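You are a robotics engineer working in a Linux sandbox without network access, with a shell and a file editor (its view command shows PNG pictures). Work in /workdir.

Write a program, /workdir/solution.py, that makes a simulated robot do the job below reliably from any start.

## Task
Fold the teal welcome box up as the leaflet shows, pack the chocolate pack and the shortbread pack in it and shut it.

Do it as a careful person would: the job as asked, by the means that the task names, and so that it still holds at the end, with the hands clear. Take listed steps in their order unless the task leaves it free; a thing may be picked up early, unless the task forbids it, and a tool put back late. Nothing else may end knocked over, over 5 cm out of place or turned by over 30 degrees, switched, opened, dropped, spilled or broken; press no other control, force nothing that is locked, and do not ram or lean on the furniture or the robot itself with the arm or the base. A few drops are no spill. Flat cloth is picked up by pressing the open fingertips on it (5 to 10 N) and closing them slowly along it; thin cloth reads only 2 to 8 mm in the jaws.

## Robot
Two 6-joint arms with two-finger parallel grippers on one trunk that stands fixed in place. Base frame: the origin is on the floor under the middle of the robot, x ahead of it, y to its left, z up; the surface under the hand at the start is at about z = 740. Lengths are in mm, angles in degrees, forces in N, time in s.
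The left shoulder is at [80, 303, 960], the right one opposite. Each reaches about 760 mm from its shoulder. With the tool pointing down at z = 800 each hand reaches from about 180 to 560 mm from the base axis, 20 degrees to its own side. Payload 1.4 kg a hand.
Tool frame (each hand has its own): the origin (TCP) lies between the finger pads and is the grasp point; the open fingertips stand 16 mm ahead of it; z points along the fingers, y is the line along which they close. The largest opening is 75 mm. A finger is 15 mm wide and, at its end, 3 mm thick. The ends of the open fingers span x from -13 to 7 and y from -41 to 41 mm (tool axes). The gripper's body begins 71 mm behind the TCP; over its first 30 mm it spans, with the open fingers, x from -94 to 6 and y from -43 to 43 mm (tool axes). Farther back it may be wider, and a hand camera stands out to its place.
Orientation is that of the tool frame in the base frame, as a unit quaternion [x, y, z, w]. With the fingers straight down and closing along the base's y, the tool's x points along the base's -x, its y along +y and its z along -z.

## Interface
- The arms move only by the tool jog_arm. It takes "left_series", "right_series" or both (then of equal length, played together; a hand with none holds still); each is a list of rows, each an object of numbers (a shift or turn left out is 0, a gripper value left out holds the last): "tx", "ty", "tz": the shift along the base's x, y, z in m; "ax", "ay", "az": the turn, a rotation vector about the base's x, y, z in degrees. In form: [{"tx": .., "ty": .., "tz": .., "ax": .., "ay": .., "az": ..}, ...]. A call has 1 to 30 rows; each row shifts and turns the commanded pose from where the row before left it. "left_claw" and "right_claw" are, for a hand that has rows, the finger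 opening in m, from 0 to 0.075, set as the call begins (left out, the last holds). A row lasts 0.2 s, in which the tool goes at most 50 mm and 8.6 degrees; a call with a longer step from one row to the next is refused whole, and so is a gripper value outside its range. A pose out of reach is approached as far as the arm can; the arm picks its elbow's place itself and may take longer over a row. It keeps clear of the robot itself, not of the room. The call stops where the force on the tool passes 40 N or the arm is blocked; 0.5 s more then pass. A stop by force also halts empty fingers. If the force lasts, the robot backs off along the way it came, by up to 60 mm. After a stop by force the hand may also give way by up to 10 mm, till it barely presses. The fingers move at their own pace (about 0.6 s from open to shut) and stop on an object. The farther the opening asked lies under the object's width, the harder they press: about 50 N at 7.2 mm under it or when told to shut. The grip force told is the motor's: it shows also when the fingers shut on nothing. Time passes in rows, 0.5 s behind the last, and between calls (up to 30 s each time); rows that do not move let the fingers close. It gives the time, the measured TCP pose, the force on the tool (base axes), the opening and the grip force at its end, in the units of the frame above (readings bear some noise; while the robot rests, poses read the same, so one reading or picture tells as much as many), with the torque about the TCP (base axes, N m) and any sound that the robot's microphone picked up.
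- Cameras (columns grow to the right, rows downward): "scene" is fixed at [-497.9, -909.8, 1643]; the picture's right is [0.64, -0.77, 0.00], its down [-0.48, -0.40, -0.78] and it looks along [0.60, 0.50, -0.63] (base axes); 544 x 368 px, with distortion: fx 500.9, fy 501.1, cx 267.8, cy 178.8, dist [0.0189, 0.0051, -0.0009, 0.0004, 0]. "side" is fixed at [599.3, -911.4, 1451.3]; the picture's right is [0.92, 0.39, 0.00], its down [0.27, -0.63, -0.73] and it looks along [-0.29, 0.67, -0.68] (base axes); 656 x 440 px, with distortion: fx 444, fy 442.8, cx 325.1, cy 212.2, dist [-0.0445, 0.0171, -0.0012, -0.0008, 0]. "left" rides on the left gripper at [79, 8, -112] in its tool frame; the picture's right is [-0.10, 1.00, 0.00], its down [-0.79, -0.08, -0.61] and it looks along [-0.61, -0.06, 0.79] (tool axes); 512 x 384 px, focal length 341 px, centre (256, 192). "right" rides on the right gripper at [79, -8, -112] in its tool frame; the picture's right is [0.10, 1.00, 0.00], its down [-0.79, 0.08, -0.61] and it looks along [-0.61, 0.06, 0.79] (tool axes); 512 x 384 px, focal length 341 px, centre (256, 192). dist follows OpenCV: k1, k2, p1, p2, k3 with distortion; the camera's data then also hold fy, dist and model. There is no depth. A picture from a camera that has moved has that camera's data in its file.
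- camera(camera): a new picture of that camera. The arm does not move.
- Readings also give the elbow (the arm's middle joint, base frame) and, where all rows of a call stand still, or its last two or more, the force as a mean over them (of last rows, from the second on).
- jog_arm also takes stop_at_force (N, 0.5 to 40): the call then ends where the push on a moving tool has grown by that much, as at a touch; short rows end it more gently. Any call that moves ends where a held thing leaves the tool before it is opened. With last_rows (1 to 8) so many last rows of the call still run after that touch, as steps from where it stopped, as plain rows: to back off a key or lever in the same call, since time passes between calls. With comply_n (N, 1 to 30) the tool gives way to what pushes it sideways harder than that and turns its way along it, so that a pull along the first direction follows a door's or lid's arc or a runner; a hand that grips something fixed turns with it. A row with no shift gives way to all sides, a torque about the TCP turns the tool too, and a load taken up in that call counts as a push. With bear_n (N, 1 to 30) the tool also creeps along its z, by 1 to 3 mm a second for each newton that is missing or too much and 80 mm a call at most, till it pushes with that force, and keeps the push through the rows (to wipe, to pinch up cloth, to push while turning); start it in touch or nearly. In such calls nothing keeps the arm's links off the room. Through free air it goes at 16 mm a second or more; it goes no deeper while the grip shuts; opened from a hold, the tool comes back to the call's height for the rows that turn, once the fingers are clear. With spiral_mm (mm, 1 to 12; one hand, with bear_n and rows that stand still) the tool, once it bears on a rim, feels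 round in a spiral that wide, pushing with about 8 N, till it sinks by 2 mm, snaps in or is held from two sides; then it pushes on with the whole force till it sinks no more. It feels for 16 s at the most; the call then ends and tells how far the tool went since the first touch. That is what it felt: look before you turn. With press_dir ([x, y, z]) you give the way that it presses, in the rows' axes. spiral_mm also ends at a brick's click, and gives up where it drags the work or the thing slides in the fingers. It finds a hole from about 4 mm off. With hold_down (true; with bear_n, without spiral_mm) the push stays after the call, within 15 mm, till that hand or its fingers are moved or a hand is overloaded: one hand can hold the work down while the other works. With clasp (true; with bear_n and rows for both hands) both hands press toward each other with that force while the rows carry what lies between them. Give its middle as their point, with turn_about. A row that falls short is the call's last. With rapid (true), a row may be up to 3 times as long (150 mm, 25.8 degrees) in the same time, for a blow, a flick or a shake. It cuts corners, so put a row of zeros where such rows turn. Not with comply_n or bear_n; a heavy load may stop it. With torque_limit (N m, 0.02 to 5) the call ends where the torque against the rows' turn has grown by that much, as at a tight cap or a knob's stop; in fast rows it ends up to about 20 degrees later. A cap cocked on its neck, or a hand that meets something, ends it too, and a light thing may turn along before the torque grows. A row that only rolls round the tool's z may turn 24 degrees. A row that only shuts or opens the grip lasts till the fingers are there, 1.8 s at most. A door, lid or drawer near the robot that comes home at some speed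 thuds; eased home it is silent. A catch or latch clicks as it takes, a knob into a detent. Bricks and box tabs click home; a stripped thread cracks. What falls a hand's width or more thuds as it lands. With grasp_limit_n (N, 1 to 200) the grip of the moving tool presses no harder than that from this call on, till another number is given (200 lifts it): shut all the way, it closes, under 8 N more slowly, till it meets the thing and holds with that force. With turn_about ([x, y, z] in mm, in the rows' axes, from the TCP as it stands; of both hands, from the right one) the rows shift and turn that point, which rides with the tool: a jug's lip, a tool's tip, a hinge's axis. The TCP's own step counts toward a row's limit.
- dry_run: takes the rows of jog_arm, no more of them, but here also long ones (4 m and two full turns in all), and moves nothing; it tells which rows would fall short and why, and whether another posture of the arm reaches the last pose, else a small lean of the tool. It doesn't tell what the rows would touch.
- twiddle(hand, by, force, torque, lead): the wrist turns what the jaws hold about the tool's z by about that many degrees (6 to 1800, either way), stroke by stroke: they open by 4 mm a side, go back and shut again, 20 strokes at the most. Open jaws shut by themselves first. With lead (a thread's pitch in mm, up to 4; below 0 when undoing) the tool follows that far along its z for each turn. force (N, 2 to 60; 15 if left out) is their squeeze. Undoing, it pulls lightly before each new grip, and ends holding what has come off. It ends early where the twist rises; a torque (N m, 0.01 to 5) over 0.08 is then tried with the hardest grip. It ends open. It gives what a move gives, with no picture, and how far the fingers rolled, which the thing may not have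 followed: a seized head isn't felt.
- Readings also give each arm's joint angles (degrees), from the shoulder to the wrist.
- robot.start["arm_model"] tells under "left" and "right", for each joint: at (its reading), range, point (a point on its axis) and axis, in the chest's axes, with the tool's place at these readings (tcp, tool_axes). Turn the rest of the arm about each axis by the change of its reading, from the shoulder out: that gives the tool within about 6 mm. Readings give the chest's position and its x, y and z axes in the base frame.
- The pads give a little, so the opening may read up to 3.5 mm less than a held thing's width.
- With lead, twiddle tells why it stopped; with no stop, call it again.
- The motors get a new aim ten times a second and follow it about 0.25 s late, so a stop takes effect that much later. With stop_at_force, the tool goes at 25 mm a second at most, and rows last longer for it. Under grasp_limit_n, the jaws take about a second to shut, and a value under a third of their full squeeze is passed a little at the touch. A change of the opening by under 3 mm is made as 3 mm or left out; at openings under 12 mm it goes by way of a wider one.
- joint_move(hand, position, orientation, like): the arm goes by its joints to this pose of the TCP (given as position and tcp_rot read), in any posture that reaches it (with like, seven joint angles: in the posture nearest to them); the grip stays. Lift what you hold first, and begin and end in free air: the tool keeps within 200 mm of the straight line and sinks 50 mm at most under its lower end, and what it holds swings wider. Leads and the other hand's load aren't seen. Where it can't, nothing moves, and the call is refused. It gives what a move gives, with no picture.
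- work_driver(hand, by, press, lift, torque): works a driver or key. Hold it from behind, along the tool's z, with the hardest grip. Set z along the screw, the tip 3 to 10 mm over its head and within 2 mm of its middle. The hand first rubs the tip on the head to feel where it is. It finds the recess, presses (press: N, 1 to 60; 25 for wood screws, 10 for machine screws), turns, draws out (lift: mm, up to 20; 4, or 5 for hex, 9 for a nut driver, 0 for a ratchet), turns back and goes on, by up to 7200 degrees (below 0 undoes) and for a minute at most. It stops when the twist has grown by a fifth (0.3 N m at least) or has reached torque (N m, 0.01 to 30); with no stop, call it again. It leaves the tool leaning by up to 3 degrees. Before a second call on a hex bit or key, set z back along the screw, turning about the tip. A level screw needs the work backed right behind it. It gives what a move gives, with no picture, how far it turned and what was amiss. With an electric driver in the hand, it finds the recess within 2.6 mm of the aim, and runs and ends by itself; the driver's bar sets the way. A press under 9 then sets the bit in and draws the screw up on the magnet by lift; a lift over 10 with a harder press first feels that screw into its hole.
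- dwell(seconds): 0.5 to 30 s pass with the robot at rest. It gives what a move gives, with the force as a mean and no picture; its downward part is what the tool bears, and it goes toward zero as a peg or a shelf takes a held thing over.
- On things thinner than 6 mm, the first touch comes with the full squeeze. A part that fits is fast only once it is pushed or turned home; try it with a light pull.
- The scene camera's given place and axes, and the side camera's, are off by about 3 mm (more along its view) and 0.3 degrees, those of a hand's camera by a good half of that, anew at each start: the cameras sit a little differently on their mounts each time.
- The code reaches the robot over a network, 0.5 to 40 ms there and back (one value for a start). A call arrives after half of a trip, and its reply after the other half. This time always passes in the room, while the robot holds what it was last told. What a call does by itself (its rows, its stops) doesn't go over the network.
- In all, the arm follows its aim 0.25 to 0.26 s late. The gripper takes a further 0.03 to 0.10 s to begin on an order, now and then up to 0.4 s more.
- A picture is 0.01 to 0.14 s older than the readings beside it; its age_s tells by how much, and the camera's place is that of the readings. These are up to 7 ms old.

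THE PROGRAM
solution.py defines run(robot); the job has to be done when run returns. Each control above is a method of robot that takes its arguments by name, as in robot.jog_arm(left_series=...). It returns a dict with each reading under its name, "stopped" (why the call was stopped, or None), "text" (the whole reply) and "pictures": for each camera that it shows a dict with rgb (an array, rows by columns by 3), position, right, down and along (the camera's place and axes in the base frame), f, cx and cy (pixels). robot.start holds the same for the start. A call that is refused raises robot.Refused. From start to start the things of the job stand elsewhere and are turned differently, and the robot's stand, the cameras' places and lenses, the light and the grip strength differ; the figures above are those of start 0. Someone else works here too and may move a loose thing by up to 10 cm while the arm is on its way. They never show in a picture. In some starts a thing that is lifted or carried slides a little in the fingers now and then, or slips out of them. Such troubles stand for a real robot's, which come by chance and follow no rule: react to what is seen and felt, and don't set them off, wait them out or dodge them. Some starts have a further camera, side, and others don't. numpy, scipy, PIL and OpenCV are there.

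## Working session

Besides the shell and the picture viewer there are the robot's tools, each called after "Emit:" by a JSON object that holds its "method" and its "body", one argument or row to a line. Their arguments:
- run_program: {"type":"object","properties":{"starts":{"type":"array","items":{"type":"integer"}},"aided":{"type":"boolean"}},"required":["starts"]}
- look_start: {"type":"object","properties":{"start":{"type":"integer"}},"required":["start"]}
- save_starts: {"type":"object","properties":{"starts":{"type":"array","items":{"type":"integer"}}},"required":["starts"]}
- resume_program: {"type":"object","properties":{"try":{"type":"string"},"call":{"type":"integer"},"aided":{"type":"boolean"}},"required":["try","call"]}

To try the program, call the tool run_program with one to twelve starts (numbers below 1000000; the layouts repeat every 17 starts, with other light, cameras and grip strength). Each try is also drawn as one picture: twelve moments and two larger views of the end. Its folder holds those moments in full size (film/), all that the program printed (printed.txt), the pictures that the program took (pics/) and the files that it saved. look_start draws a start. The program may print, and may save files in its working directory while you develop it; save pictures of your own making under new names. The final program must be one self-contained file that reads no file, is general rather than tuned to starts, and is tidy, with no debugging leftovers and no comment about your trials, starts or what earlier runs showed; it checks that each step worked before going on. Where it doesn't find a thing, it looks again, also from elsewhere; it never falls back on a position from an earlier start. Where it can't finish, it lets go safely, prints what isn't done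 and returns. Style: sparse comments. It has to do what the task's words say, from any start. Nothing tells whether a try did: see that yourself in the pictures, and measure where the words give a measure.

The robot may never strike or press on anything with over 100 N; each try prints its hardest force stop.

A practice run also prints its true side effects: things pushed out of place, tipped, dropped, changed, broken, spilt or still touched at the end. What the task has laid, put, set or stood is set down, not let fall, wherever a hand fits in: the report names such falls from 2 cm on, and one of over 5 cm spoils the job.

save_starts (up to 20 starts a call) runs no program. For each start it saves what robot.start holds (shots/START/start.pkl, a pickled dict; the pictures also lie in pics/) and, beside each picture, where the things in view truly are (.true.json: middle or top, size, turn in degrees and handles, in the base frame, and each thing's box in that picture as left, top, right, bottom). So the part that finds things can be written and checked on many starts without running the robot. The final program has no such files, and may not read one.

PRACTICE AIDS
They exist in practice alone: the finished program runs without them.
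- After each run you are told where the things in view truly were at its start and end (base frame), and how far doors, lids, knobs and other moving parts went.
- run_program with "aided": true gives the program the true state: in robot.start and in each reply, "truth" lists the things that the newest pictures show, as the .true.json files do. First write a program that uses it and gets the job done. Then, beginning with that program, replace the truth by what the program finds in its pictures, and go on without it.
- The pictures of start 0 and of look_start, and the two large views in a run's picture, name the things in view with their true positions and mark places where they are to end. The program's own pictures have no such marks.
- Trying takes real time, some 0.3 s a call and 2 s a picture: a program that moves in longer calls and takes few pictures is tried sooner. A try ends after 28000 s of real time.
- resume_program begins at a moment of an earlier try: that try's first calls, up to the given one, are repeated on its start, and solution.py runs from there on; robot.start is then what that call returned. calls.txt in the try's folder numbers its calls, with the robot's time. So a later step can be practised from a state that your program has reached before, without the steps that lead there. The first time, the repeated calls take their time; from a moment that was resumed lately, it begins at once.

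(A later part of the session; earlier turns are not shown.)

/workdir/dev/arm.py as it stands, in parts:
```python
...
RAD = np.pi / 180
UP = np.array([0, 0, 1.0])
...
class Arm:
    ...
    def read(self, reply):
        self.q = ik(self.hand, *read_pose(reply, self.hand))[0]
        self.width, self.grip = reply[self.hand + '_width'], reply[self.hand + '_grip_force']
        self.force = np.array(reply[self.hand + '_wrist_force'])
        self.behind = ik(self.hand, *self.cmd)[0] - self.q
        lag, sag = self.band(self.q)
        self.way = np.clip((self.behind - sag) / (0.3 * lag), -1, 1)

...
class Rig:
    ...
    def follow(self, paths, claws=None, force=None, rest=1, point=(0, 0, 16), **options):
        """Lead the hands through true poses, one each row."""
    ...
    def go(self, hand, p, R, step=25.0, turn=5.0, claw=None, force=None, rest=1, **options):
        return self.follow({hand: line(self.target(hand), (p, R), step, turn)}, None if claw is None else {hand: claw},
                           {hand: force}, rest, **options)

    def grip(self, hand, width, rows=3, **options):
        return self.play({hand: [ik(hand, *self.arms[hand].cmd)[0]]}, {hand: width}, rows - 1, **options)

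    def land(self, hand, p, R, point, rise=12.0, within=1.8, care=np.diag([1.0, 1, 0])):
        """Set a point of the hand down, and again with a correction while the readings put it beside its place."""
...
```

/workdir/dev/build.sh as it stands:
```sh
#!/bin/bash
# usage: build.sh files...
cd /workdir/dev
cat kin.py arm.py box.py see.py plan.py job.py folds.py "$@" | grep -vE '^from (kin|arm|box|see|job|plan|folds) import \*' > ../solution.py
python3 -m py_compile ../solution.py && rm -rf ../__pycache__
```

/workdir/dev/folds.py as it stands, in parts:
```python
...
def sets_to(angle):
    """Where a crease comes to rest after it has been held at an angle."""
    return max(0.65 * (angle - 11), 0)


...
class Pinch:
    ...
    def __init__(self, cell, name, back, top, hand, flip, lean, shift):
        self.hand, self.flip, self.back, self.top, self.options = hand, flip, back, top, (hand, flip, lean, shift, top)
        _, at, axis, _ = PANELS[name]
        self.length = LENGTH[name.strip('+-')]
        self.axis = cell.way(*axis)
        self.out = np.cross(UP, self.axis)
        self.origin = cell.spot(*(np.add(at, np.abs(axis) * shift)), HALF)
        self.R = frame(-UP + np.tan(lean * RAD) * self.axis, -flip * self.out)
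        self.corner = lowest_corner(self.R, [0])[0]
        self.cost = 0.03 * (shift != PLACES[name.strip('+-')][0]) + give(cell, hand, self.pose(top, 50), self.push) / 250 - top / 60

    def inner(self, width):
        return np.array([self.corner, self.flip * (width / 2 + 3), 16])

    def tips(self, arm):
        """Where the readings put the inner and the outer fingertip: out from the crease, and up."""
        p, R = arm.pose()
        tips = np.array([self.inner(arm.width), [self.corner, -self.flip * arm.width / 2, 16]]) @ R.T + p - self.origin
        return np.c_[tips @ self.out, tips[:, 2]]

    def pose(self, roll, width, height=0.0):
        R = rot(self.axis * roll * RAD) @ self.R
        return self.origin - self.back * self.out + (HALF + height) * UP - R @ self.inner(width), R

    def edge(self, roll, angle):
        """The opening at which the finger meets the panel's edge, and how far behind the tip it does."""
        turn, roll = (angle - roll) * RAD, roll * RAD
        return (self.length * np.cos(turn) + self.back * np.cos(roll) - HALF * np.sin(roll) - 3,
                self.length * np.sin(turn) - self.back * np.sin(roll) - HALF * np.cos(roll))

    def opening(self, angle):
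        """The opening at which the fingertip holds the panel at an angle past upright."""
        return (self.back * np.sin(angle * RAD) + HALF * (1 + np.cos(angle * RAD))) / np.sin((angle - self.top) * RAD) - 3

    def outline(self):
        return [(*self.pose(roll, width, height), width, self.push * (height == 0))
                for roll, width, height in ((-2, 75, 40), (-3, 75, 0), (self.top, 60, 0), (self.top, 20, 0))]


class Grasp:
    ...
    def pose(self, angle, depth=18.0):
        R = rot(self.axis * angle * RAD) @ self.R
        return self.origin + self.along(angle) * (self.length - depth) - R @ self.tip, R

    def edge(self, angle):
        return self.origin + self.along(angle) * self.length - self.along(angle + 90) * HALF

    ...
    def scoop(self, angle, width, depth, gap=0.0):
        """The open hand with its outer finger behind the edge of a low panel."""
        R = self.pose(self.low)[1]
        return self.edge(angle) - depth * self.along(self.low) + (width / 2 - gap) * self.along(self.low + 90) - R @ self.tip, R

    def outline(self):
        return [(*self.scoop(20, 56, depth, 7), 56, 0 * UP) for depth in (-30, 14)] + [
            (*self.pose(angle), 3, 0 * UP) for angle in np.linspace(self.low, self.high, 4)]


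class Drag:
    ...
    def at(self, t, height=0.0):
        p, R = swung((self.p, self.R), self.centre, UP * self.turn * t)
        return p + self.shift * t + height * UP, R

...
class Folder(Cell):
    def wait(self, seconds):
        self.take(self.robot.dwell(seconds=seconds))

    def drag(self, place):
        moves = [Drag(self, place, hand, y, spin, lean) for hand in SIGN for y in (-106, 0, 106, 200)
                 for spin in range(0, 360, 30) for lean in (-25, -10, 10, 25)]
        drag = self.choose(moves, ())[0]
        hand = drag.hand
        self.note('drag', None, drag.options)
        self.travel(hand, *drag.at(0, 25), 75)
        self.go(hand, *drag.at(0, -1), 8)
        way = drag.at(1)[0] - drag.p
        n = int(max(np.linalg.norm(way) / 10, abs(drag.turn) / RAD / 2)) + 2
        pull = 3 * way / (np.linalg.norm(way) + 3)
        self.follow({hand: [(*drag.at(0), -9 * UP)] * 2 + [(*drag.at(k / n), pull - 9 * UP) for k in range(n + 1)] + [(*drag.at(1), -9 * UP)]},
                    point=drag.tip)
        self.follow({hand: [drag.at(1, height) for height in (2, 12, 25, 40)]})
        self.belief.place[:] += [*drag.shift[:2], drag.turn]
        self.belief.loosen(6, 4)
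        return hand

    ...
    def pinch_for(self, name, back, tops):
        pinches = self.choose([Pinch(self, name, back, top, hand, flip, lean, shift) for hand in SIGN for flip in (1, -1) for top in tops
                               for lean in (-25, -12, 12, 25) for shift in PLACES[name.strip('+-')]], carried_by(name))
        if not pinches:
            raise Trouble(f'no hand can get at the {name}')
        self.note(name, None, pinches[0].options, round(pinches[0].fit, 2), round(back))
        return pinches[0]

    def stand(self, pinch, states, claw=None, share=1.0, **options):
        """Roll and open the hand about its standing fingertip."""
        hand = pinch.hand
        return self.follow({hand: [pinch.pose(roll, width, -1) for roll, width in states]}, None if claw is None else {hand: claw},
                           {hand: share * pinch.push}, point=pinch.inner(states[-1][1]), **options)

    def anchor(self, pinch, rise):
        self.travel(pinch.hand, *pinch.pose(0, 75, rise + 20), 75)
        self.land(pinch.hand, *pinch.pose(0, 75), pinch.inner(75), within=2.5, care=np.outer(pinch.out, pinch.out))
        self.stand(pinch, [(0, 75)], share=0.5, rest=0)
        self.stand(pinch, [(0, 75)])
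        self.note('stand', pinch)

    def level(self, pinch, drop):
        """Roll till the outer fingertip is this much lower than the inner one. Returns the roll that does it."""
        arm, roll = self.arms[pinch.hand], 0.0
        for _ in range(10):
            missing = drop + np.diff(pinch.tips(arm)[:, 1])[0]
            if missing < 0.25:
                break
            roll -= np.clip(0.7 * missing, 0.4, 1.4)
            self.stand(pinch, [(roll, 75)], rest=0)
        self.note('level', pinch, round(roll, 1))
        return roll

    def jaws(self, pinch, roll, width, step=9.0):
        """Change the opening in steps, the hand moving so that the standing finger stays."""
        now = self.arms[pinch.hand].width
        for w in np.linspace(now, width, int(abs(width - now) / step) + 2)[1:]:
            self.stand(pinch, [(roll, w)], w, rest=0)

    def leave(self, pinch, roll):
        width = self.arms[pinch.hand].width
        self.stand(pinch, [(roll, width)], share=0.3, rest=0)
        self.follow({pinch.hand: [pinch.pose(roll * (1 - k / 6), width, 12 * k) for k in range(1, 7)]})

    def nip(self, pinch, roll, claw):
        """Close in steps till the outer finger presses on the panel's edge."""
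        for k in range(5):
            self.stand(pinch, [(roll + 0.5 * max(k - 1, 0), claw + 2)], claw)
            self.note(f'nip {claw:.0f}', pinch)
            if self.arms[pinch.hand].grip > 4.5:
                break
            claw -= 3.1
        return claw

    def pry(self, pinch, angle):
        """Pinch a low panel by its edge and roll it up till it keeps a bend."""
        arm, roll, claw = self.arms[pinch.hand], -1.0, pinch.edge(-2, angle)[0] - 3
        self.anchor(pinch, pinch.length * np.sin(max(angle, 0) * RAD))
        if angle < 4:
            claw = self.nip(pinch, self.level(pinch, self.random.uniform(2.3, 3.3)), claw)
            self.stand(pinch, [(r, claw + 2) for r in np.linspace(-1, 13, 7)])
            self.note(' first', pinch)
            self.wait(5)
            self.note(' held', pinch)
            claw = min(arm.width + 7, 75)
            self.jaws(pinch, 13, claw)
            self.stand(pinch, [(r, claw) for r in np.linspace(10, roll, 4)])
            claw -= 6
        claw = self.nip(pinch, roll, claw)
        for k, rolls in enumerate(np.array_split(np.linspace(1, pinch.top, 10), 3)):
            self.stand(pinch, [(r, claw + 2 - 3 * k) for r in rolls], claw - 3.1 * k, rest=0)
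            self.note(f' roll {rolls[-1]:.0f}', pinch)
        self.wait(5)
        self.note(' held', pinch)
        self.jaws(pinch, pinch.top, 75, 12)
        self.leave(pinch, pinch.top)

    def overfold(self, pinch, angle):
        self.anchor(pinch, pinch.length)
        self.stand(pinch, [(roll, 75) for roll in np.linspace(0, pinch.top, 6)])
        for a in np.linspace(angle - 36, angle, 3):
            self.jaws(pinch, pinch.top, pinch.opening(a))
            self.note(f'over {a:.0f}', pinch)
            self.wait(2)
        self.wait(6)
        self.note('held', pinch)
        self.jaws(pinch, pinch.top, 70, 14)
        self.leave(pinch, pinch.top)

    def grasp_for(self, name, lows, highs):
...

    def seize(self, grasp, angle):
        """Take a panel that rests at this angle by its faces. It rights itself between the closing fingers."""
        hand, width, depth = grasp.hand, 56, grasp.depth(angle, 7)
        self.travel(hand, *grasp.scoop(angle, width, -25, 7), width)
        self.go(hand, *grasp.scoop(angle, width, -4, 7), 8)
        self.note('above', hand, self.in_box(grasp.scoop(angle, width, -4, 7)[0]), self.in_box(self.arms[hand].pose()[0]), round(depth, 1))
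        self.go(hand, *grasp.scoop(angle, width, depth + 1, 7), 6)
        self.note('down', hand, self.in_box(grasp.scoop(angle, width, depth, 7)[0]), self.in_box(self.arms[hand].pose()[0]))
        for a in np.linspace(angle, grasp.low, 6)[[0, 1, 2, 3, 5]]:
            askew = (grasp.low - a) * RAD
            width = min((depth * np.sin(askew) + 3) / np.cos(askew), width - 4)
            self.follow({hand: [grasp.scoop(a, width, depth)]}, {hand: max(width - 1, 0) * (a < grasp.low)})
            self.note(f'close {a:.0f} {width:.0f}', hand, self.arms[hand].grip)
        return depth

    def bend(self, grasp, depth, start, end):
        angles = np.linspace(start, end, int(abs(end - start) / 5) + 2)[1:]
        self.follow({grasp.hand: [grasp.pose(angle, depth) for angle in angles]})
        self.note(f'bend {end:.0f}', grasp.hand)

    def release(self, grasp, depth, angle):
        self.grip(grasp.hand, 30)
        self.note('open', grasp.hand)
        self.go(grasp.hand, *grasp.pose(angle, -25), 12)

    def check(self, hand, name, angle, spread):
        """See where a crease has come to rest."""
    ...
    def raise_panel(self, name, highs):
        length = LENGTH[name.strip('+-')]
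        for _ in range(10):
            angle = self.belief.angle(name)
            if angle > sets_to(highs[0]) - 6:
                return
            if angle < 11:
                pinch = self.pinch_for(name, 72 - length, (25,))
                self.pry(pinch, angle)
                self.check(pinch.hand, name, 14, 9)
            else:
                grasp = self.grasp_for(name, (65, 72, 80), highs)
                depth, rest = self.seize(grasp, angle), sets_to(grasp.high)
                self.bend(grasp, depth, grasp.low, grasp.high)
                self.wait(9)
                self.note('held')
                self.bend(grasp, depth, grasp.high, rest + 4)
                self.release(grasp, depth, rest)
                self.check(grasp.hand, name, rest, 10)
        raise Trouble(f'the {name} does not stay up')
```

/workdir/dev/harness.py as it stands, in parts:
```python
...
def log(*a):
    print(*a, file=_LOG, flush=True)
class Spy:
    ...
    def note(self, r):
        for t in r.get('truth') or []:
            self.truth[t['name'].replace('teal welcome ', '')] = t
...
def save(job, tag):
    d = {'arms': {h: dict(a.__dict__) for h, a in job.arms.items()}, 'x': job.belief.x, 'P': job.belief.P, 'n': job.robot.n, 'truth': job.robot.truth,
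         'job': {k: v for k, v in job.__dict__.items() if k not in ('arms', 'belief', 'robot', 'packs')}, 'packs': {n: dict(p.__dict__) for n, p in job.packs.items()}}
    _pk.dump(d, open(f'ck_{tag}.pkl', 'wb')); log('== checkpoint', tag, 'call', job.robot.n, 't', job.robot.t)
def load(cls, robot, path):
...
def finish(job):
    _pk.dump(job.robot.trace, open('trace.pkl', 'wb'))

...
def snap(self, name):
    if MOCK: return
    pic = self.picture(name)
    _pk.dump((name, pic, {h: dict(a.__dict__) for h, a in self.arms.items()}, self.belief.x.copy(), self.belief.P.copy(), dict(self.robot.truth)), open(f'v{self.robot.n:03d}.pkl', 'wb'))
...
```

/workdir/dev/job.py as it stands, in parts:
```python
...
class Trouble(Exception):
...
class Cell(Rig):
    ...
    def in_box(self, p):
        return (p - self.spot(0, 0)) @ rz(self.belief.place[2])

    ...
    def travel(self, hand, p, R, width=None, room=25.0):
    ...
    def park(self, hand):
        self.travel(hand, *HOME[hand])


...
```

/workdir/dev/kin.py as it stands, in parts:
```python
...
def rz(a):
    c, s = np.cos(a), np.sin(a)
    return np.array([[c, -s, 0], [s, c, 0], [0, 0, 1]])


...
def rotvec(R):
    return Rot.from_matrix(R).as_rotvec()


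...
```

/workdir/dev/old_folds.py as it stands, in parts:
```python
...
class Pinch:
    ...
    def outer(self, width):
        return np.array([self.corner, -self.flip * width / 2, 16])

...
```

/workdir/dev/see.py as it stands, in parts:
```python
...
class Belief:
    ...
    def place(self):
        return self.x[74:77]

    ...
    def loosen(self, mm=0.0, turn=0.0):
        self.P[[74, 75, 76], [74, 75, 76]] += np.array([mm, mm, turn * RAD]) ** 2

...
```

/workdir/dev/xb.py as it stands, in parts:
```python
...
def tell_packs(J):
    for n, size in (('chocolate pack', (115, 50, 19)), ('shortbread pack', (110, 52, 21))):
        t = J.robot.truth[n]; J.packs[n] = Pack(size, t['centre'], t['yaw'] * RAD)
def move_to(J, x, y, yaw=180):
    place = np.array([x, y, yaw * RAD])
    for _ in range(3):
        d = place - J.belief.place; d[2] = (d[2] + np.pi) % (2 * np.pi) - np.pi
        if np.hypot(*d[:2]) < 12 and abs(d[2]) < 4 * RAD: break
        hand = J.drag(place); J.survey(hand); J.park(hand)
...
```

```bash
cd /workdir/dev; cp folds.py old_folds3.py; python3 - <<'E'
s = open('folds.py').read()
a = s.index('    def edge(self, roll, angle):'); b = s.index('    def opening(self, angle):')
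s = s[:a] + s[b:]
s = s.replace('''        return [(*self.pose(roll, width, height), width, self.push * (height == 0))
                for roll, width, height in ((-2, 75, 40), (-3, 75, 0), (self.top, 60, 0), (self.top, 20, 0))]''',
'''        return [(*self.pose(roll, width, height), width, self.push * (height == 0))
                for roll, width, height in ((0, self.wide, 40), (-5, self.wide, 0), (self.top, self.wide, 0), (self.top, 30, 0))]''')
s = s.replace('''        self.axis = cell.way(*axis)
        self.out = np.cross(UP, self.axis)
''', '''        self.wide = min(self.length + back + 6, 75)
        self.axis = cell.way(*axis)
        self.out = np.cross(UP, self.axis)
''')
s = s.replace(" - top / 60\n", " + abs(lean) / 200 - top / 60\n")
a = s.index('    def anchor(self, pinch, rise):'); b = s.index('    def jaws(')
s = s[:a] + '''    def anchor(self, pinch, rise):
        width = pinch.wide
        self.travel(pinch.hand, *pinch.pose(0, width, rise + 20), width)
        self.land(pinch.hand, *pinch.pose(0, width), pinch.inner(width), within=2.5, care=np.outer(pinch.out, pinch.out))
        self.stand(pinch, [(0, width)], share=0.5, rest=0)
        self.stand(pinch, [(0, width)])
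        self.note('stand', pinch)

    def level(self, pinch, drop):
        """Roll till the outer fingertip is this much lower than the inner one. Returns the roll that does it."""
        arm, roll = self.arms[pinch.hand], 0.0
        for _ in range(8):
            missing = drop + np.diff(pinch.tips(arm)[:, 1])[0]
            if missing < 0.3:
                break
            roll -= np.clip(0.9 * missing, 0.5, 2)
            self.stand(pinch, [(roll, pinch.wide)], rest=0)
        self.note('level', pinch, round(roll, 1))
        return roll

''' + s[b:]
a = s.index('    def nip('); b = s.index('    def overfold(')
s = s[:a] + '''    def pry(self, pinch, angle):
        """Pinch a low panel between its edge and its crease, and roll it up till it keeps a bend."""
        arm, width = self.arms[pinch.hand], pinch.length - 4
        self.anchor(pinch, pinch.length * np.sin(max(angle, 0) * RAD))
        roll = self.level(pinch, self.random.uniform(3.5, 4.3) if angle < 6 else 2.5)
        self.stand(pinch, [(roll, width)] * 6, width - 14, grasp_limit_n=self.random.uniform(5.5, 7))
        self.note('nip', pinch)
        width = arm.width
        self.stand(pinch, [(roll, width)] * 2)
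        self.note('nip', pinch)
        self.stand(pinch, [(r, width) for r in np.linspace(roll, pinch.top, int(pinch.top / 3))[1:]])
        self.note('roll', pinch)
        if arm.grip > 2.5:
            self.wait(6)
            self.note('held', pinch)
        self.stand(pinch, [(pinch.top, width + 12)], width + 12, grasp_limit_n=200)
        self.leave(pinch, pinch.top)

''' + s[b:]
a = s.index('    def seize('); b = s.index('    def bend(')
s = s[:a] + '''    def seize(self, grasp, angle):
        """Take a panel that rests at this angle by its faces. It rights itself between the closing fingers."""
        hand, arm, depth = grasp.hand, self.arms[grasp.hand], grasp.depth(angle, 0)
        self.travel(hand, *grasp.scoop(angle, 60, -25, 8), 60)
        self.go(hand, *grasp.scoop(angle, 60, -4, 8), 8)
        self.go(hand, *grasp.scoop(angle, 60, depth + 1, 8), 6, rest=0)
        down = -4 * UP * (depth < 20)
        self.follow({hand: [(*grasp.scoop(angle, 60, depth + 1, 8), down)]})
        self.note('down', hand, self.in_box(grasp.scoop(angle, 60, depth, 8)[0]), self.in_box(arm.pose()[0]), round(depth, 1))
        angles = np.linspace(angle, grasp.low, 12)
        widths = np.minimum((depth * np.sin((grasp.low - angles) * RAD) + 3) / np.cos((grasp.low - angles) * RAD), 44)
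        self.follow({hand: [(*grasp.scoop(angle, widths[0], depth), down)] * 5}, {hand: 0}, grasp_limit_n=10)
        self.note('close', hand, arm.grip)
        self.follow({hand: [(*grasp.scoop(a, w, depth), down / 2) for a, w in zip(angles, widths)]})
        self.note('rise', hand, arm.grip)
        self.grip(hand, 0, 2, grasp_limit_n=200)
        self.note('firm', hand, arm.grip)
        return depth if arm.width > 1.2 else 0

''' + s[b:]
s = s.replace("self.scoop(20, 56, depth, 7), 56", "self.scoop(20, 60, depth, 8), 60")
a = s.index('            if angle < 11:'); b = s.index("        raise Trouble(f'the {name} does not stay up')")
s = s[:a] + '''            if angle < 11:
                pinch = self.pinch_for(name, 8, (28, 36, 44))
                self.pry(pinch, angle)
                self.check(pinch.hand, name, 14, 9)
                continue
            grasp = self.grasp_for(name, (65, 72, 80), highs)
            depth, rest = self.seize(grasp, angle), sets_to(grasp.high)
            if depth:
                self.bend(grasp, depth, grasp.low, grasp.high)
                self.wait(9)
                self.note('held')
                self.bend(grasp, depth, grasp.high, rest + 4)
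            self.release(grasp, depth, rest if depth else grasp.low)
            self.check(grasp.hand, name, rest if depth else angle, 10)
''' + s[b:]
s = s.replace("for lean in (-25, -12, 12, 25) for shift", "for lean in (-35, -25, -12, 12, 25, 35) for shift")
a = s.index("        way = drag.at(1)[0] - drag.p"); b = s.index("        self.belief.loosen(6, 4)")
s = s[:a] + '''        self.follow({hand: [(*drag.at(0), -9 * UP)] * 2}, point=drag.tip)
        start = self.arms[hand].pose()
        way = drag.at(1)[0] - drag.p
        n = int(max(np.linalg.norm(way) / 10, abs(drag.turn) / RAD / 2)) + 2
        pull = 4 * way / (np.linalg.norm(way) + 5) - 9 * UP
        self.follow({hand: [(*drag.at(k / n), pull) for k in range(n + 1)]}, point=drag.tip)
        extra, twist = np.zeros(3), 0.0
        for _ in range(4):
            p, R = self.arms[hand].pose()
            short, askew = (way - p + start[0]) * [1, 1, 0], drag.turn - rotvec(R @ start[1].T)[2]
            self.note(' short', hand, short, round(askew / RAD, 1))
            if np.linalg.norm(short) < 4 and abs(askew) < 1.5 * RAD:
                break
            extra, twist = extra + short, twist + askew
            goal = drag.at(1)
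            self.follow({hand: [(goal[0] + extra, rz(twist) @ goal[1], pull)] * 2}, point=drag.tip)
        p, R = self.arms[hand].pose()
        self.follow({hand: [(p, R, -5 * UP)] + [(p + height * UP, R) for height in (2, 12, 25, 40)]})
        self.belief.place[:] += [*drag.shift[:2], drag.turn]
''' + s[b:]
open('folds.py', 'w').write(s)
E
cat > x7.py <<'E'
def run(robot):
    J = load(Folder, robot, '/workdir/runs/024_start10/ck_placed.pkl'); robot = J.robot
    try:
        J.snap('scene'); tell_packs(J)
        move_to(J, 355, -25)
        for name in ('side-', 'wing-', 'flap'):
            J.raise_panel(name, (130, 142)); save(J, name)
        move_to(J, 410, -25)
        for name in ('side+', 'wing+'):
            J.raise_panel(name, (130, 142)); save(J, name)
        J.park('left'); J.park('right'); save(J, 'all')
    except Trouble as e: log(e)
    finally: finish(J)
E
./build.sh harness.py xb.py x7.py && python3 mock.py && grep "('\|no hand" /tmp/mock/log.txt | cut -c1-80
```

```text
mock calls 158 sim 276 real 30
36 drag  ('right', 106, 60, -10) T 376,-20 y178 
43 side-  ('right', 1, -12, 35, 44) 1 8 T 376,-20 y178 
58 side-  ('right', 1, -30, 35, 80, 142) 1 T 376,-20 y178 
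71 wing-  ('right', 1, 12, 240, 44) 1 8 T 376,-20 y178 
86 wing-  ('right', 1, 0, 222, 80, 130) 1 T 376,-20 y178 
99 flap  ('right', 1, -12, 0, 44) 1 8 T 376,-20 y178 
114 flap  ('right', 1, 0, 40, 65, 142) 1 T 376,-20 y178 
127 drag  ('right', 106, 60, 25) T 376,-20 y178 
134 side+  ('right', -1, 35, 0, 44) 1 8 T 376,-20 y178 
150 side+  ('left', 1, -30, 0, 80, 130) 1 T 376,-20 y178 
164 wing+  ('right', -1, 12, 222, 28) 1 8 T 376,-20 y178 
179 wing+  ('right', -1, 0, 240, 65, 130) 0.18 T 376,-20 y178 
```

Emit:
{"method": "resume_program", "body": {
  "try": "024_start10",
  "call": 36,
  "aided": true
}}

```text
start 10: the program ran to its end; ended at 548 s after 334 calls; force stops 1, the hardest at 40 N; side effects: none; picture: runs/030_start10/film.png
truly, at the start (base frame, mm): teal welcome box middle [354.0, -43.0, 741.0], turned 177.0 degrees; chocolate pack middle [479.0, 314.0, 749.0], turned 81.0 degrees; teal welcome box inside top [354.0, -45.0, 743.0], turned 177.0 degrees; shortbread pack middle [265.0, 203.0, 750.0], turned 0.0 degrees; teal welcome box right side middle [238.0, -37.0, 741.0], turned to 0.0 degrees (shut 90.0, open 0.0); teal welcome box inner wall middle [363.0, 118.0, 741.0], turned to 0.0 degrees (shut 90.0, open 0.0); teal welcome box right front ear middle [244.0, 70.0, 741.0], turned to -0.0 degrees (shut 90.0, open 0.0); teal welcome box wall top middle [362.0, 91.0, 741.0], turned to -0.0 degrees (shut 90.0, open 0.0); teal welcome box right back ear middle [232.0, -142.0, 741.0], turned to 0.0 degrees (shut 90.0, open 0.0); teal welcome box front wall middle [360.0, 63.0, 741.0], turned to -0.0 degrees (shut 90.0, open 0.0); teal welcome box back wall middle [348.0, -150.0, 741.0], turned to -0.0 degrees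 (shut 90.0, open 0.0); teal welcome box left side middle [470.0, -50.0, 741.0], turned to 0.0 degrees (shut 90.0, open 0.0); teal welcome box right lid wing middle [237.0, -248.0, 741.0], turned to 0.0 degrees (shut 90.0, open 0.0); teal welcome box left front ear middle [476.0, 57.0, 741.0], turned to -0.0 degrees (shut 90.0, open 0.0); teal welcome box left back ear middle [464.0, -155.0, 741.0], turned to 0.0 degrees (shut 90.0, open 0.0); teal welcome box lid middle [342.0, -250.0, 741.0], turned to 0.0 degrees (shut 90.0, open 0.0)
truly, at the end (base frame, mm): teal welcome box middle [368.0, 11.0, 742.0], turned 175.0 degrees; chocolate pack middle [479.0, 314.0, 749.0], turned 81.0 degrees; teal welcome box inside top [368.0, 10.0, 743.0], turned 175.0 degrees; shortbread pack middle [262.0, 222.0, 750.0], turned 15.0 degrees; teal welcome box lid flap middle [342.0, -289.0, 752.0], turned to 30.4 degrees (shut 90.0, open 0.0); teal welcome box lid middle [350.0, -195.0, 741.0], turned to 0.0 degrees (shut 90.0, open 0.0); teal welcome box left lid wing middle [441.0, -206.0, 760.0], turned to 76.0 degrees (shut 90.0, open 0.0); teal welcome box right lid wing middle [245.0, -189.0, 742.0], turned to 1.1 degrees (shut 90.0, open 0.0); teal welcome box back wall middle [359.0, -95.0, 742.0], turned to -0.0 degrees (shut 90.0, open 0.0); teal welcome box left back ear middle [454.0, -102.0, 766.0], turned to -0.8 degrees (shut 90.0, open 0.0); teal welcome box right back ear middle [244.0, -84.0, 742.0], turned to 0.6 degrees (shut 90.0, open 0.0); teal welcome box left side middle [463.0, 3.0, 766.0], turned to 82.3 degrees (shut 90.0, open 0.0); leaflet middle [665.0, -184.0, 873.0], turned -92.0 degrees; teal welcome box right side middle [252.0, 21.0, 742.0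], turned to 0.6 degrees (shut 90.0, open 0.0); teal welcome box inner wall middle [382.0, 172.0, 742.0], turned to -0.0 degrees (shut 90.0, open 0.0); teal welcome box wall top middle [380.0, 145.0, 742.0], turned to 0.0 degrees (shut 90.0, open 0.0)
truly, parts that move: teal welcome box right side turns from 90 (shut) to 0 (open) degrees: 0 at the start, 0 to 0.8 on the way, 0.6 at the end; teal welcome box inner wall turns from 90 (shut) to 0 (open) degrees: 0 at the start, 0 to 0 on the way, -0 at the end; teal welcome box right front ear turns from 90 (shut) to 0 (open) degrees: -0 at the start, -0 to 0.5 on the way, 0.5 at the end; teal welcome box wall top turns from 90 (shut) to 0 (open) degrees: -0 at the start, -0 to -0 on the way, 0 at the end; teal welcome box right back ear turns from 90 (shut) to 0 (open) degrees: 0 at the start, 0 to 1.2 on the way, 0.6 at the end; teal welcome box front wall turns from 90 (shut) to 0 (open) degrees: -0 at the start, -0.5 to 0.3 on the way, 0.3 at the end; teal welcome box back wall turns from 90 (shut) to 0 (open) degrees: -0 at the start, -0.4 to 0.3 on the way, -0 at the end; teal welcome box left side turns from 90 (shut) to 0 (open) degrees: 0 at the start, 0 to 140.5 on the way, 82.3 at the end
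```

```bash
/workdir/dev/L 160 | grep -v 'stand in'
```

```text
030_start10
37 drag  ('right', 106, 60, -10) T 
41  short tip [ 17.1 112.3   1.2] w 75.0 F [10.1  4.9 11.7] [-6.1 -1.6  0. ] 0.7 T 
42  short tip [ 21.  114.5   1.3] w 75.0 F [10.1  4.3 11.6] [-2.   0.5  0. ] 0.3 T 
look 45 right 0.99 [361.4 -23.1] 179.3  | T 
46 side-  ('right', 1, -12, 35, 44) 0.92 8 T 
54 level in [-7.6 -1. ] out [58.  -4.6] w 62.7 g 0.0 -3.7 T 
55 nip in [-3.8 -2. ] out [50.2 -4.2] w 51.0 g 5.0 T 
56 nip in [-3.3 -1.6] out [50.4 -4.3] w 50.8 g 3.9 T 
57 roll in [-5.  -3.4] out [29.8 29.8] w 45.1 g 3.7 T side-=46
58 held in [-3.7 -1.9] out [29.3 30. ] w 42.9 g 10.5 T side-=46
look 62 right 0.91 [358.1 -24.7] 179.0 side-=22 | T side-=23
62 side-  ('right', 1, -30, 35, 80, 142) 1 T side-=23
66 down tip [-112.8   31.5    7.7] w 59.6 F [-1.  -2.3  9.8] [-115.9   37.8   20.9] [-115.3   39.4   21.4] 18.0 T side-=23
67 close tip [-118.7   32.     5.4] w 35.0 F [-10.9  -1.8   6. ] 0.1 T side-=23
68 rise tip [-91.   34.3  24.5] w 12.5 F [11.   2.  -2.3] 8.5 T side-=49
69 firm tip [-88.3  32.5  32.3] w 4.8 F [ 8.1  1.2 -0.3] 10.5 T side-=68
70 bend 142 tip [-61.9  29.7  22. ] w 2.2 F [1.3 0.1 6.9] T z743 t1 side-=139 fear-=-4 bear-=-4
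71 held  T z743 t1 side-=140 fear-=-9 bear-=-9
72 bend 89 tip [-94.4  28.7  35.6] w 2.0 F [-9.5 -2.2  0.8] T side-=89 bear+=1 bear-=-1
73 open tip [-93.4  28.6  36. ] w 29.9 F [-4.1 -0.4  1.7] T side-=83 bear+=1 bear-=-1
look 75 right 0.89 [359.9 -20.6] 179.1 side-=85 | T side-=83 bear+=1 bear-=-1
look 77 right 0.98 [358.6 -20.7] 178.7 side-=87 | T side-=83 bear+=1 bear-=-1
== checkpoint side- call 77 t 166.3
77 wing-  ('right', 1, 12, 240, 44) 1 8 T side-=83 bear+=1 bear-=-1
85 level in [-7.5  0.1] out [49.6 -4.2] w 54.3 g 0.0 -4.3 T side-=83 bear+=1 bear-=-1
86 nip in [-3.2 -2. ] out [43.1 -4.2] w 43.3 g 8.9 T side-=83 bear+=1 bear-=-1
87 nip in [-2.1 -1.3] out [43.7 -3.9] w 42.9 g 5.8 T side-=83 bear+=1 bear-=-1
88 roll in [-9.2 -3. ] out [10.6 14.6] w 23.5 g 0.1 T side-=83 bear+=1 bear-=-1
look 92 right 0.91 [355.3 -21.6] 179.0 side-=87 wing-=3 | T side-=83 bear+=1 bear-=-1
look 94 right 0.96 [356.3 -20.7] 178.8 side-=84 bear-=-1 | T side-=83 bear+=1 bear-=-1
94 wing-  ('right', 1, 12, 240, 44) 1 8 T side-=83 bear+=1 bear-=-1
102 level in [-6.4  0.6] out [50.5 -3.5] w 54.1 g 0.0 -4.7 T side-=83 bear+=1 bear-=-1
103 nip in [ 0.6 -0.9] out [43.2 -3. ] w 39.6 g 7.0 T side-=83 bear+=1
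104 nip in [ 0.4 -0.4] out [42.9 -2.6] w 39.6 g 6.8 T side-=83 bear+=1
105 roll in [-7.  -2.7] out [12.  14.6] w 22.7 g 0.1 T side-=83 bear+=1 wing-=6
look 109 right 0.8 [355.4 -18.9] 177.5 side-=84 bear-=-1 wing-=4 | T side-=83 bear+=1 wing-=6
look 111 right 0.99 [355.9 -19. ] 177.5 side-=84 wing-=7 | T side-=83 bear+=1 wing-=6
111 wing-  ('right', 1, 12, 240, 44) 1 8 T side-=83 bear+=1 wing-=6
118 level in [-10.2  -0.8] out [47.5 -3.2] w 54.8 g 0.0 -2.5 T side-=83 bear+=1 wing-=6
119 nip in [-7.4 -0.8] out [42.7 -2.5] w 47.1 g 4.5 T side-=83 bear+=1 wing-=7
120 nip in [-7.7 -0.4] out [42.5 -2.6] w 47.3 g 4.6 T side-=83 bear+=1 wing-=7
121 roll in [-5.8 -1.5] out [12.5 15. ] w 21.6 g 0.0 T side-=83 wing-=12
look 125 right 0.83 [354.2 -16.6] 176.3 side-=84 wing-=7 | T side-=83 wing-=12
look 127 right 0.98 [353.6 -16.6] 176.4 side-=84 wing-=12 | T side-=83 wing-=12
127 wing-  ('right', 1, 0, 222, 80, 130) 1 T side-=83 wing-=12
131 down tip [-104.5  228.1    4.9] w 59.8 F [ 3.4 -0.5  9.4] [-107.2  227.    20.1] [-107.2  228.    20.7] 8.0 T side-=83 wing-=12
132 close tip [-110.8  228.1    2.3] w 31.7 F [-8.2 -1.4  6.4] 0.0 T side-=83 wing-=12
133 rise tip [-88.4 229.1  29.3] w 11.2 F [ 9.9  0.7 -2.6] 11.3 T z750 t3 side-=83 wing-=29
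134 firm tip [-84.9 228.9  34.1] w 2.2 F [ 5.2 -0.5 -1.2] 54.6 T side-=83 wing+=1 wing-=75
135 bend 130 tip [-65.3 229.2  27.7] w 2.0 F [ 0.3 -1.   6.8] T side-=83 wing+=1 wing-=129
136 held  T side-=83 wing+=1 wing-=129
137 bend 81 tip [-94.  225.9  35.5] w 2.0 F [-9.1 -0.7  1.8] T side-=83 wing+=1 wing-=82
138 open tip [-92.  226.   35.9] w 29.9 F [-8.8 -0.8  1.8] T side-=83 wing+=1 wing-=76
look 140 right 0.95 [356.1 -13.6] 175.4 side-=84 wing-=77 | T side-=83 wing+=1 wing-=76
look 142 right 1.01 [356.6 -13.5] 175.8 wing+=1 side-=84 wing-=81 | T side-=83 wing+=1 wing-=76
== checkpoint wing- call 142 t 274.9
142 flap  ('right', 1, -25, 0, 44) 1 8 T side-=83 wing+=1 wing-=76
   ! 147 jog_arm right hand out of reach, approached as far as the arm can: row 1 (row 1: the arm would meet the robot's body; short by 20.0 mm and 4.0 degrees)
152 level in [-4.7  0.6] out [52.2 -3.4] w 54.1 g 0.0 -6.6 T side-=83 wing+=1 wing-=76
   ! 153 jog_arm right hand out of reach, approached as far as the arm can: row 1 (row 1: the arm would meet the robot's body; short by 20.0 mm and 3.0 degrees)
153 nip in [11.7 -0.3] out [50.1 -2.6] w 35.4 g 10.7 T side-=83 wing+=1 wing-=76
   ! 155 jog_arm right hand out of reach, approached as far as the arm can: row 2 (row 2: the arm would meet the robot's body; short by 23.0 mm and 4.0 degrees)
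155 nip in [10.1  0.4] out [47.8 -1.9] w 34.8 g 7.4 T side-=83 wing+=1 wing-=76
   ! 157 jog_arm right hand out of reach, approached as far as the arm can: row 2 (row 2: the arm would meet the robot's body; short by 20.0 mm and 4.0 degrees)
157 roll in [ 9.9 -0.4] out [47.7 -1.2] w 34.8 g 6.8 T side-=83 flap=2 wing+=1 wing-=76
158 held in [ 9.9 -0.5] out [47.7 -1.2] w 34.8 g 7.4 T side-=83 flap=2 wing+=1 wing-=76
look 163 right 0.94 [357.5  -9. ] 175.7 side-=84 wing-=80 | T side-=82 wing+=1 wing-=76
163 flap  ('right', 1, -25, 0, 44) 1 8 T side-=82 wing+=1 wing-=76
   ! 168 jog_arm right hand out of reach, approached as far as the arm can: row 1 (row 1: the arm would meet the robot's body; short by 20.0 mm and 4.0 degrees)
174 level in [-6.   0.8] out [50.9 -3.9] w 54.1 g 0.1 -6.6 T side-=82 wing+=1 wing-=76
   ! 175 jog_arm right hand out of reach, approached as far as the arm can: row 1 (row 1: the arm would meet the robot's body; short by 17.0 mm and 3.0 degrees)
175 nip in [11.3 -0.6] out [50.2 -3. ] w 35.9 g 3.3 T side-=82 wing+=1 wing-=76
   ! 177 jog_arm right hand out of reach, approached as far as the arm can: row 2 (row 2: the arm would meet the robot's body; short by 18.0 mm and 3.0 degrees)
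177 nip in [10.3  0.3] out [47.4 -1.9] w 34.1 g 7.5 T side-=82 wing+=1 wing-=76
   ! 179 jog_arm right hand out of reach, approached as far as the arm can: row 2 (row 2: the arm would meet the robot's body; short by 21.0 mm and 4.0 degrees)
179 roll in [10.  -0.5] out [47.1 -0.8] w 34.1 g 6.9 T side-=82 flap=3 wing+=1 wing-=76
180 held in [10.  -0.5] out [47.1 -0.8] w 34.1 g 7.8 T side-=82 flap=3 wing+=1 wing-=76
look 185 right 0.95 [360.2  -5.6] 176.2 side-=84 wing-=80 | T side-=82 wing+=1 wing-=76
185 flap  ('right', 1, -25, 0, 44) 1 8 T side-=82 wing+=1 wing-=76
   ! 190 jog_arm right hand out of reach, approached as far as the arm can: row 1 (row 1: the arm would meet the robot's body; short by 9.0 mm and 2.0 degrees)
195 level in [-6.5  1. ] out [50.9 -3.3] w 54.6 g 0.1 -6.3 T side-=82 wing+=1 wing-=76
   ! 196 jog_arm right hand out of reach, approached as far as the arm can: row 1 (row 1: the arm would meet the robot's body; short by 11.0 mm and 2.0 degrees)
196 nip in [4.4 1.9] out [49.6 -0.7] w 42.2 g 0.8 T side-=82 wing+=1 wing-=76
   ! 198 jog_arm right hand out of reach, approached as far as the arm can: row 2 (row 2: the arm would meet the robot's body; short by 11.0 mm and 2.0 degrees)
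198 nip in [3.5 0.3] out [48.6 -2.2] w 42.2 g 0.0 T side-=82 wing+=1 wing-=76
   ! 200 jog_arm right hand out of reach, approached as far as the arm can: row 2 (row 2: the arm would meet the robot's body; short by 14.0 mm and 3.0 degrees)
200 roll in [ 3.6 -1. ] out [48.4 -2.1] w 41.8 g 0.0 T side-=82 wing+=1 wing-=76
look 205 right 0.93 [359.1   3.4] 175.1 side-=84 wing-=80 | T side-=82 wing+=1 wing-=76
205 flap  ('right', 1, -25, 0, 44) 1 8 T side-=82 wing+=1 wing-=76
   ! 210 jog_arm right hand out of reach, approached as far as the arm can: row 1 (row 1: the arm would meet the robot's body; short by 19.0 mm and 4.0 degrees)
   ! 212 jog_arm right hand out of reach, approached as far as the arm can: row 2 (row 2: the arm would meet the robot's body; short by 22.0 mm and 4.0 degrees)
   ! 214 jog_arm right hand out of reach, approached as far as the arm can: row 2 (row 2: the arm would meet the robot's body; short by 24.0 mm and 4.0 degrees)
   ! 216 jog_arm right hand out of reach, approached as far as the arm can: row 2 (row 2: the arm would meet the robot's body; short by 20.0 mm and 4.0 degrees)
   ! 218 jog_arm right hand out of reach, approached as far as the arm can: row 2 (row 2: the arm would meet the robot's body; short by 18.0 mm and 3.0 degrees)
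   ! 220 jog_arm right hand out of reach, approached as far as the arm can: row 1 (row 1: the arm would meet the robot's body; short by 11.0 mm and 2.0 degrees)
220 level in [-3.9  1.8] out [52.7 -2.2] w 53.7 g 0.1 -7.8 T side-=82 wing+=1 wing-=76
   ! 222 jog_arm right hand out of reach, approached as far as the arm can: row 2 (row 2: the arm would meet the robot's body; short by 20.0 mm and 3.0 degrees)
222 nip in [7.2 0.7] out [44.3 -1.7] w 34.1 g 6.7 T side-=82 wing+=1 wing-=76
   ! 224 jog_arm right hand out of reach, approached as far as the arm can: row 2 (row 2: the arm would meet the robot's body; short by 22.0 mm and 4.0 degrees)
224 nip in [7.2 0.8] out [43.8 -1.5] w 33.7 g 4.3 T side-=82 wing+=1 wing-=76
   ! 226 jog_arm right hand out of reach, approached as far as the arm can: row 3 (row 3: the arm would meet the robot's body; short by 10.0 mm and 4.0 degrees)
226 roll in [ 6.8 -1.3] out [43.5 -1. ] w 33.7 g 4.0 T side-=82 wing+=1 wing-=76
227 held in [ 7.  -1.2] out [43.4 -0.9] w 33.4 g 3.9 T side-=82 wing+=1 wing-=76
look 232 right 0.94 [362.4  10.1] 175.6 side-=84 wing-=79 | T side-=82 wing+=1 wing-=76
232 flap  ('right', 1, -25, 0, 44) 1 8 T side-=82 wing+=1 wing-=76
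   ! 237 jog_arm right hand out of reach, approached as far as the arm can: row 1 (row 1: the arm would meet the robot's body; short by 12.0 mm and 2.0 degrees)
   ! 239 jog_arm right hand out of reach, approached as far as the arm can: row 2 (row 2: the arm would meet the robot's body; short by 11.0 mm and 2.0 degrees)
   ! 241 jog_arm right hand out of reach, approached as far as the arm can: row 2 (row 2: the arm would meet the robot's body; short by 13.0 mm and 2.0 degrees)
   ! 243 jog_arm right hand out of reach, approached as far as the arm can: row 2 (row 2: the arm would meet the robot's body; short by 15.0 mm and 3.0 degrees)
   ! 245 jog_arm right hand out of reach, approached as far as the arm can: row 2 (row 2: the arm would meet the robot's body; short by 14.0 mm and 2.0 degrees)
   ! 247 jog_arm right hand out of reach, approached as far as the arm can: row 2 (row 2: the arm would meet the robot's body; short by 12.0 mm and 2.0 degrees)
247 level in [-4.5  1.3] out [52.5 -2.4] w 54.1 g 0.0 -6.8 T side-=82 wing+=1 wing-=76
   ! 249 jog_arm right hand out of reach, approached as far as the arm can: row 2 (row 2: the arm would meet the robot's body; short by 13.0 mm and 2.0 degrees)
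249 nip in [2.8 0.4] out [45.5 -2.2] w 39.8 g 1.3 T side-=82 wing+=1 wing-=76
   ! 251 jog_arm right hand out of reach, approached as far as the arm can: row 2 (row 2: the arm would meet the robot's body; short by 8.0 mm and 2.0 degrees)
251 nip in [4.7 0.1] out [43.1 -2.2] w 35.4 g 6.0 T side-=82 wing+=1 wing-=76
253 roll in [-1.4 -0.4] out [18.3 17.7] w 23.8 g 0.0 T side-=82 wing+=1 wing-=76
look 257 right 1.0 [363.5   9.8] 175.3 side-=84 wing-=79 | T side-=82 wing+=1 wing-=76
257 flap  ('right', 1, -25, 0, 44) 1 8 T side-=82 wing+=1 wing-=76
   ! 262 jog_arm right hand out of reach, approached as far as the arm can: row 1 (row 1: the arm would meet the robot's body; short by 10.0 mm and 2.0 degrees)
   ! 265 jog_arm right hand out of reach, approached as far as the arm can: row 1 (row 1: the arm would meet the robot's body; short by 12.0 mm and 2.0 degrees)
   ! 267 jog_arm right hand out of reach, approached as far as the arm can: row 2 (row 2: the arm would meet the robot's body; short by 13.0 mm and 2.0 degrees)
   ! 269 jog_arm right hand out of reach, approached as far as the arm can: row 2 (row 2: the arm would meet the robot's body; short by 17.0 mm and 3.0 degrees)
269 level in [-5.   1.5] out [52.1 -2.3] w 54.3 g 0.1 -7.3 T side-=82 wing+=1 wing-=76
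271 nip in [ 5.  -0.4] out [44.  -2.8] w 36.1 g 6.8 T side-=82 wing+=1 wing-=76
272 nip in [ 5.2 -0.5] out [44.  -2.8] w 35.9 g 6.1 T side-=82 wing+=1 wing-=76
273 roll in [ 0.2 -1. ] out [19.6 17. ] w 23.5 g 0.1 T side-=82 wing+=1 wing-=76
look 277 right 0.98 [363.4   8.1] 174.7 side-=84 wing-=79 | T side-=82 wing+=1 wing-=76
277 flap  ('right', 1, -25, 0, 44) 1 8 T side-=82 wing+=1 wing-=76
   ! 282 jog_arm right hand out of reach, approached as far as the arm can: row 1 (row 1: the arm would meet the robot's body; short by 13.0 mm and 3.0 degrees)
   ! 284 jog_arm right hand out of reach, approached as far as the arm can: row 2 (row 2: the arm would meet the robot's body; short by 24.0 mm and 4.0 degrees)
   ! 286 jog_arm right hand out of reach, approached as far as the arm can: row 2 (row 2: the arm would meet the robot's body; short by 23.0 mm and 4.0 degrees)
   ! 288 jog_arm right hand out of reach, approached as far as the arm can: row 2 (row 2: the arm would meet the robot's body; short by 11.0 mm and 2.0 degrees)
   ! 290 jog_arm right hand out of reach, approached as far as the arm can: row 2 (row 2: the arm would meet the robot's body; short by 17.0 mm and 3.0 degrees)
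290 level in [-8.9  1.4] out [48.1 -2.3] w 54.1 g 0.0 -5.5 T side-=82 wing+=1 wing-=76
292 nip in [-0.8 -0.8] out [42.9 -3.1] w 40.7 g 7.0 T side-=82 wing+=1 wing-=76
   ! 293 jog_arm right hand out of reach, approached as far as the arm can: row 1 (row 1: the arm would meet the robot's body; short by 7.0 mm and 1.0 degrees)
293 nip in [-2.3 -0.7] out [41.3 -3.1] w 40.7 g 6.4 T side-=82 wing+=1 wing-=76
   ! 295 jog_arm right hand out of reach, approached as far as the arm can: row 2 (row 2: the arm would meet the robot's body; short by 9.0 mm and 2.0 degrees)
295 roll in [-0.7 -1.2] out [43.  -1.7] w 40.7 g 5.8 T side-=82 flap=2 wing+=1 wing-=76
296 held in [-0.6 -1.2] out [43.1 -1.3] w 40.7 g 5.5 T side-=82 flap=3 wing+=1 wing-=76
look 301 right 0.96 [364.3  13.1] 175.2 flap=1 side-=84 wing-=79 | T side-=82 flap=1 wing+=1 wing-=76
301 flap  ('right', 1, -25, 0, 44) 1 8 T side-=82 flap=1 wing+=1 wing-=76
   ! 306 jog_arm right hand out of reach, approached as far as the arm can: row 1 (row 1: the arm would meet the robot's body; short by 12.0 mm and 2.0 degrees)
   ! 309 jog_arm right hand out of reach, approached as far as the arm can: row 1 (row 1: the arm would meet the robot's body; short by 11.0 mm and 2.0 degrees)
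   ! 311 jog_arm right hand out of reach, approached as far as the arm can: row 2 (row 2: the arm would meet the robot's body; short by 16.0 mm and 3.0 degrees)
   ! 313 jog_arm right hand out of reach, approached as far as the arm can: row 2 (row 2: the arm would meet the robot's body; short by 13.0 mm and 2.0 degrees)
313 level in [-6.8  0.8] out [51.3 -2.6] w 55.2 g 0.0 -6.5 T side-=82 flap=1 wing+=1 wing-=76
   ! 315 jog_arm right hand out of reach, approached as far as the arm can: row 2 (row 2: the arm would meet the robot's body; short by 17.0 mm and 3.0 degrees)
315 nip in [ 0.3 -0.1] out [47.2 -2.6] w 44.0 g 0.8 T side-=82 flap=1 wing+=1 wing-=76
   ! 317 jog_arm right hand out of reach, approached as far as the arm can: row 2 (row 2: the arm would meet the robot's body; short by 16.0 mm and 3.0 degrees)
317 nip in [ 2.2 -0.1] out [44.3 -2.4] w 39.2 g 5.8 T side-=82 flap=1 wing+=1 wing-=76
319 roll in [ 0.1 -0.4] out [20.1 18. ] w 24.2 g 0.0 T side-=82 flap=2 wing+=1 wing-=76
look 323 right 1.0 [363.9  10.9] 174.7 flap=3 side-=84 wing-=79 | T side-=82 flap=2 wing+=1 wing-=76
323 flap  ('right', 1, -25, 0, 44) 1 8 T side-=82 flap=2 wing+=1 wing-=76
   ! 328 jog_arm right hand out of reach, approached as far as the arm can: row 1 (row 1: the arm would meet the robot's body; short by 14.0 mm and 3.0 degrees)
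   ! 330 jog_arm right hand out of reach, approached as far as the arm can: row 2 (row 2: the arm would meet the robot's body; short by 18.0 mm and 3.0 degrees)
   ! 332 jog_arm right hand out of reach, approached as far as the arm can: row 2 (row 2: the arm would meet the robot's body; short by 20.0 mm and 3.0 degrees)
   ! 334 jog_arm right hand out of reach, approached as far as the arm can: row 2 (row 2: the arm would meet the robot's body; short by 15.0 mm and 3.0 degrees)
   ! 336 jog_arm right hand out of reach, approached as far as the arm can: row 2 (row 2: the arm would meet the robot's body; short by 21.0 mm and 3.0 degrees)
336 level in [-7.  1.] out [51.8 -2.5] w 55.9 g 0.0 -6.6 T side-=82 flap=3 wing+=1 wing-=76
   ! 338 jog_arm right hand out of reach, approached as far as the arm can: row 2 (row 2: the arm would meet the robot's body; short by 15.0 mm and 3.0 degrees)
338 nip in [-0.3  0. ] out [44.3 -2.5] w 41.6 g 0.4 T side-=82 flap=3 wing+=1 wing-=76
   ! 340 jog_arm right hand out of reach, approached as far as the arm can: row 2 (row 2: the arm would meet the robot's body; short by 14.0 mm and 2.0 degrees)
340 nip in [1.7 0. ] out [44.  -2.3] w 39.4 g 5.5 T side-=82 flap=3 wing+=1 wing-=76
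   ! 342 jog_arm right hand out of reach, approached as far as the arm can: row 3 (row 3: the arm would meet the robot's body; short by 8.0 mm and 4.0 degrees)
342 roll in [ 1.6 -1.5] out [44.  -1.7] w 39.4 g 4.8 T side-=82 flap=5 wing+=1 wing-=76
343 held in [ 1.7 -1.4] out [44.1 -1.5] w 39.4 g 4.7 T side-=82 flap=5 wing+=1 wing-=76
look 348 right 0.96 [366.4  16.1] 174.9 flap=5 side-=84 wing-=79 | T side-=82 flap=5 wing+=1 wing-=76
348 flap  ('right', 1, -25, 0, 44) 1 8 T side-=82 flap=5 wing+=1 wing-=76
   ! 353 jog_arm right hand out of reach, approached as far as the arm can: row 1 (row 1: the arm would meet the robot's body; short by 11.0 mm and 2.0 degrees)
   ! 355 jog_arm right hand out of reach, approached as far as the arm can: row 2 (row 2: the arm would meet the robot's body; short by 15.0 mm and 2.0 degrees)
   ! 357 jog_arm right hand out of reach, approached as far as the arm can: row 2 (row 2: the arm would meet the robot's body; short by 16.0 mm and 3.0 degrees)
   ! 359 jog_arm right hand out of reach, approached as far as the arm can: row 2 (row 2: the arm would meet the robot's body; short by 7.0 mm and 1.0 degrees)
   ! 361 jog_arm right hand out of reach, approached as far as the arm can: row 2 (row 2: the arm would meet the robot's body; short by 3.0 mm and 1.0 degrees)
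361 level in [-7.6  1.2] out [50.9 -3. ] w 55.7 g 0.1 -6.2 T side-=82 flap=5 wing+=1 wing-=76
363 nip in [ 1.  -0.6] out [43.3 -2.9] w 39.4 g 6.4 T side-=82 flap=5 wing+=1 wing-=76
364 nip in [ 1.4 -0.6] out [43.8 -3. ] w 39.4 g 6.3 T side-=82 flap=5 wing+=1 wing-=76
365 roll in [0.9 4. ] out [25.2 28.8] w 31.7 g 12.8 T side-=82 flap=56 wing+=1 wing-=76
366 held in [2.9 7.7] out [23.7 29.7] w 27.3 g 6.7 T side-=82 flap=58 wing+=1 wing-=76
look 370 right 0.97 [366.2  14.7] 175.0 flap=30 side-=84 wing-=79 | T side-=82 flap=30 wing+=1 wing-=76
the flap does not stay up
```

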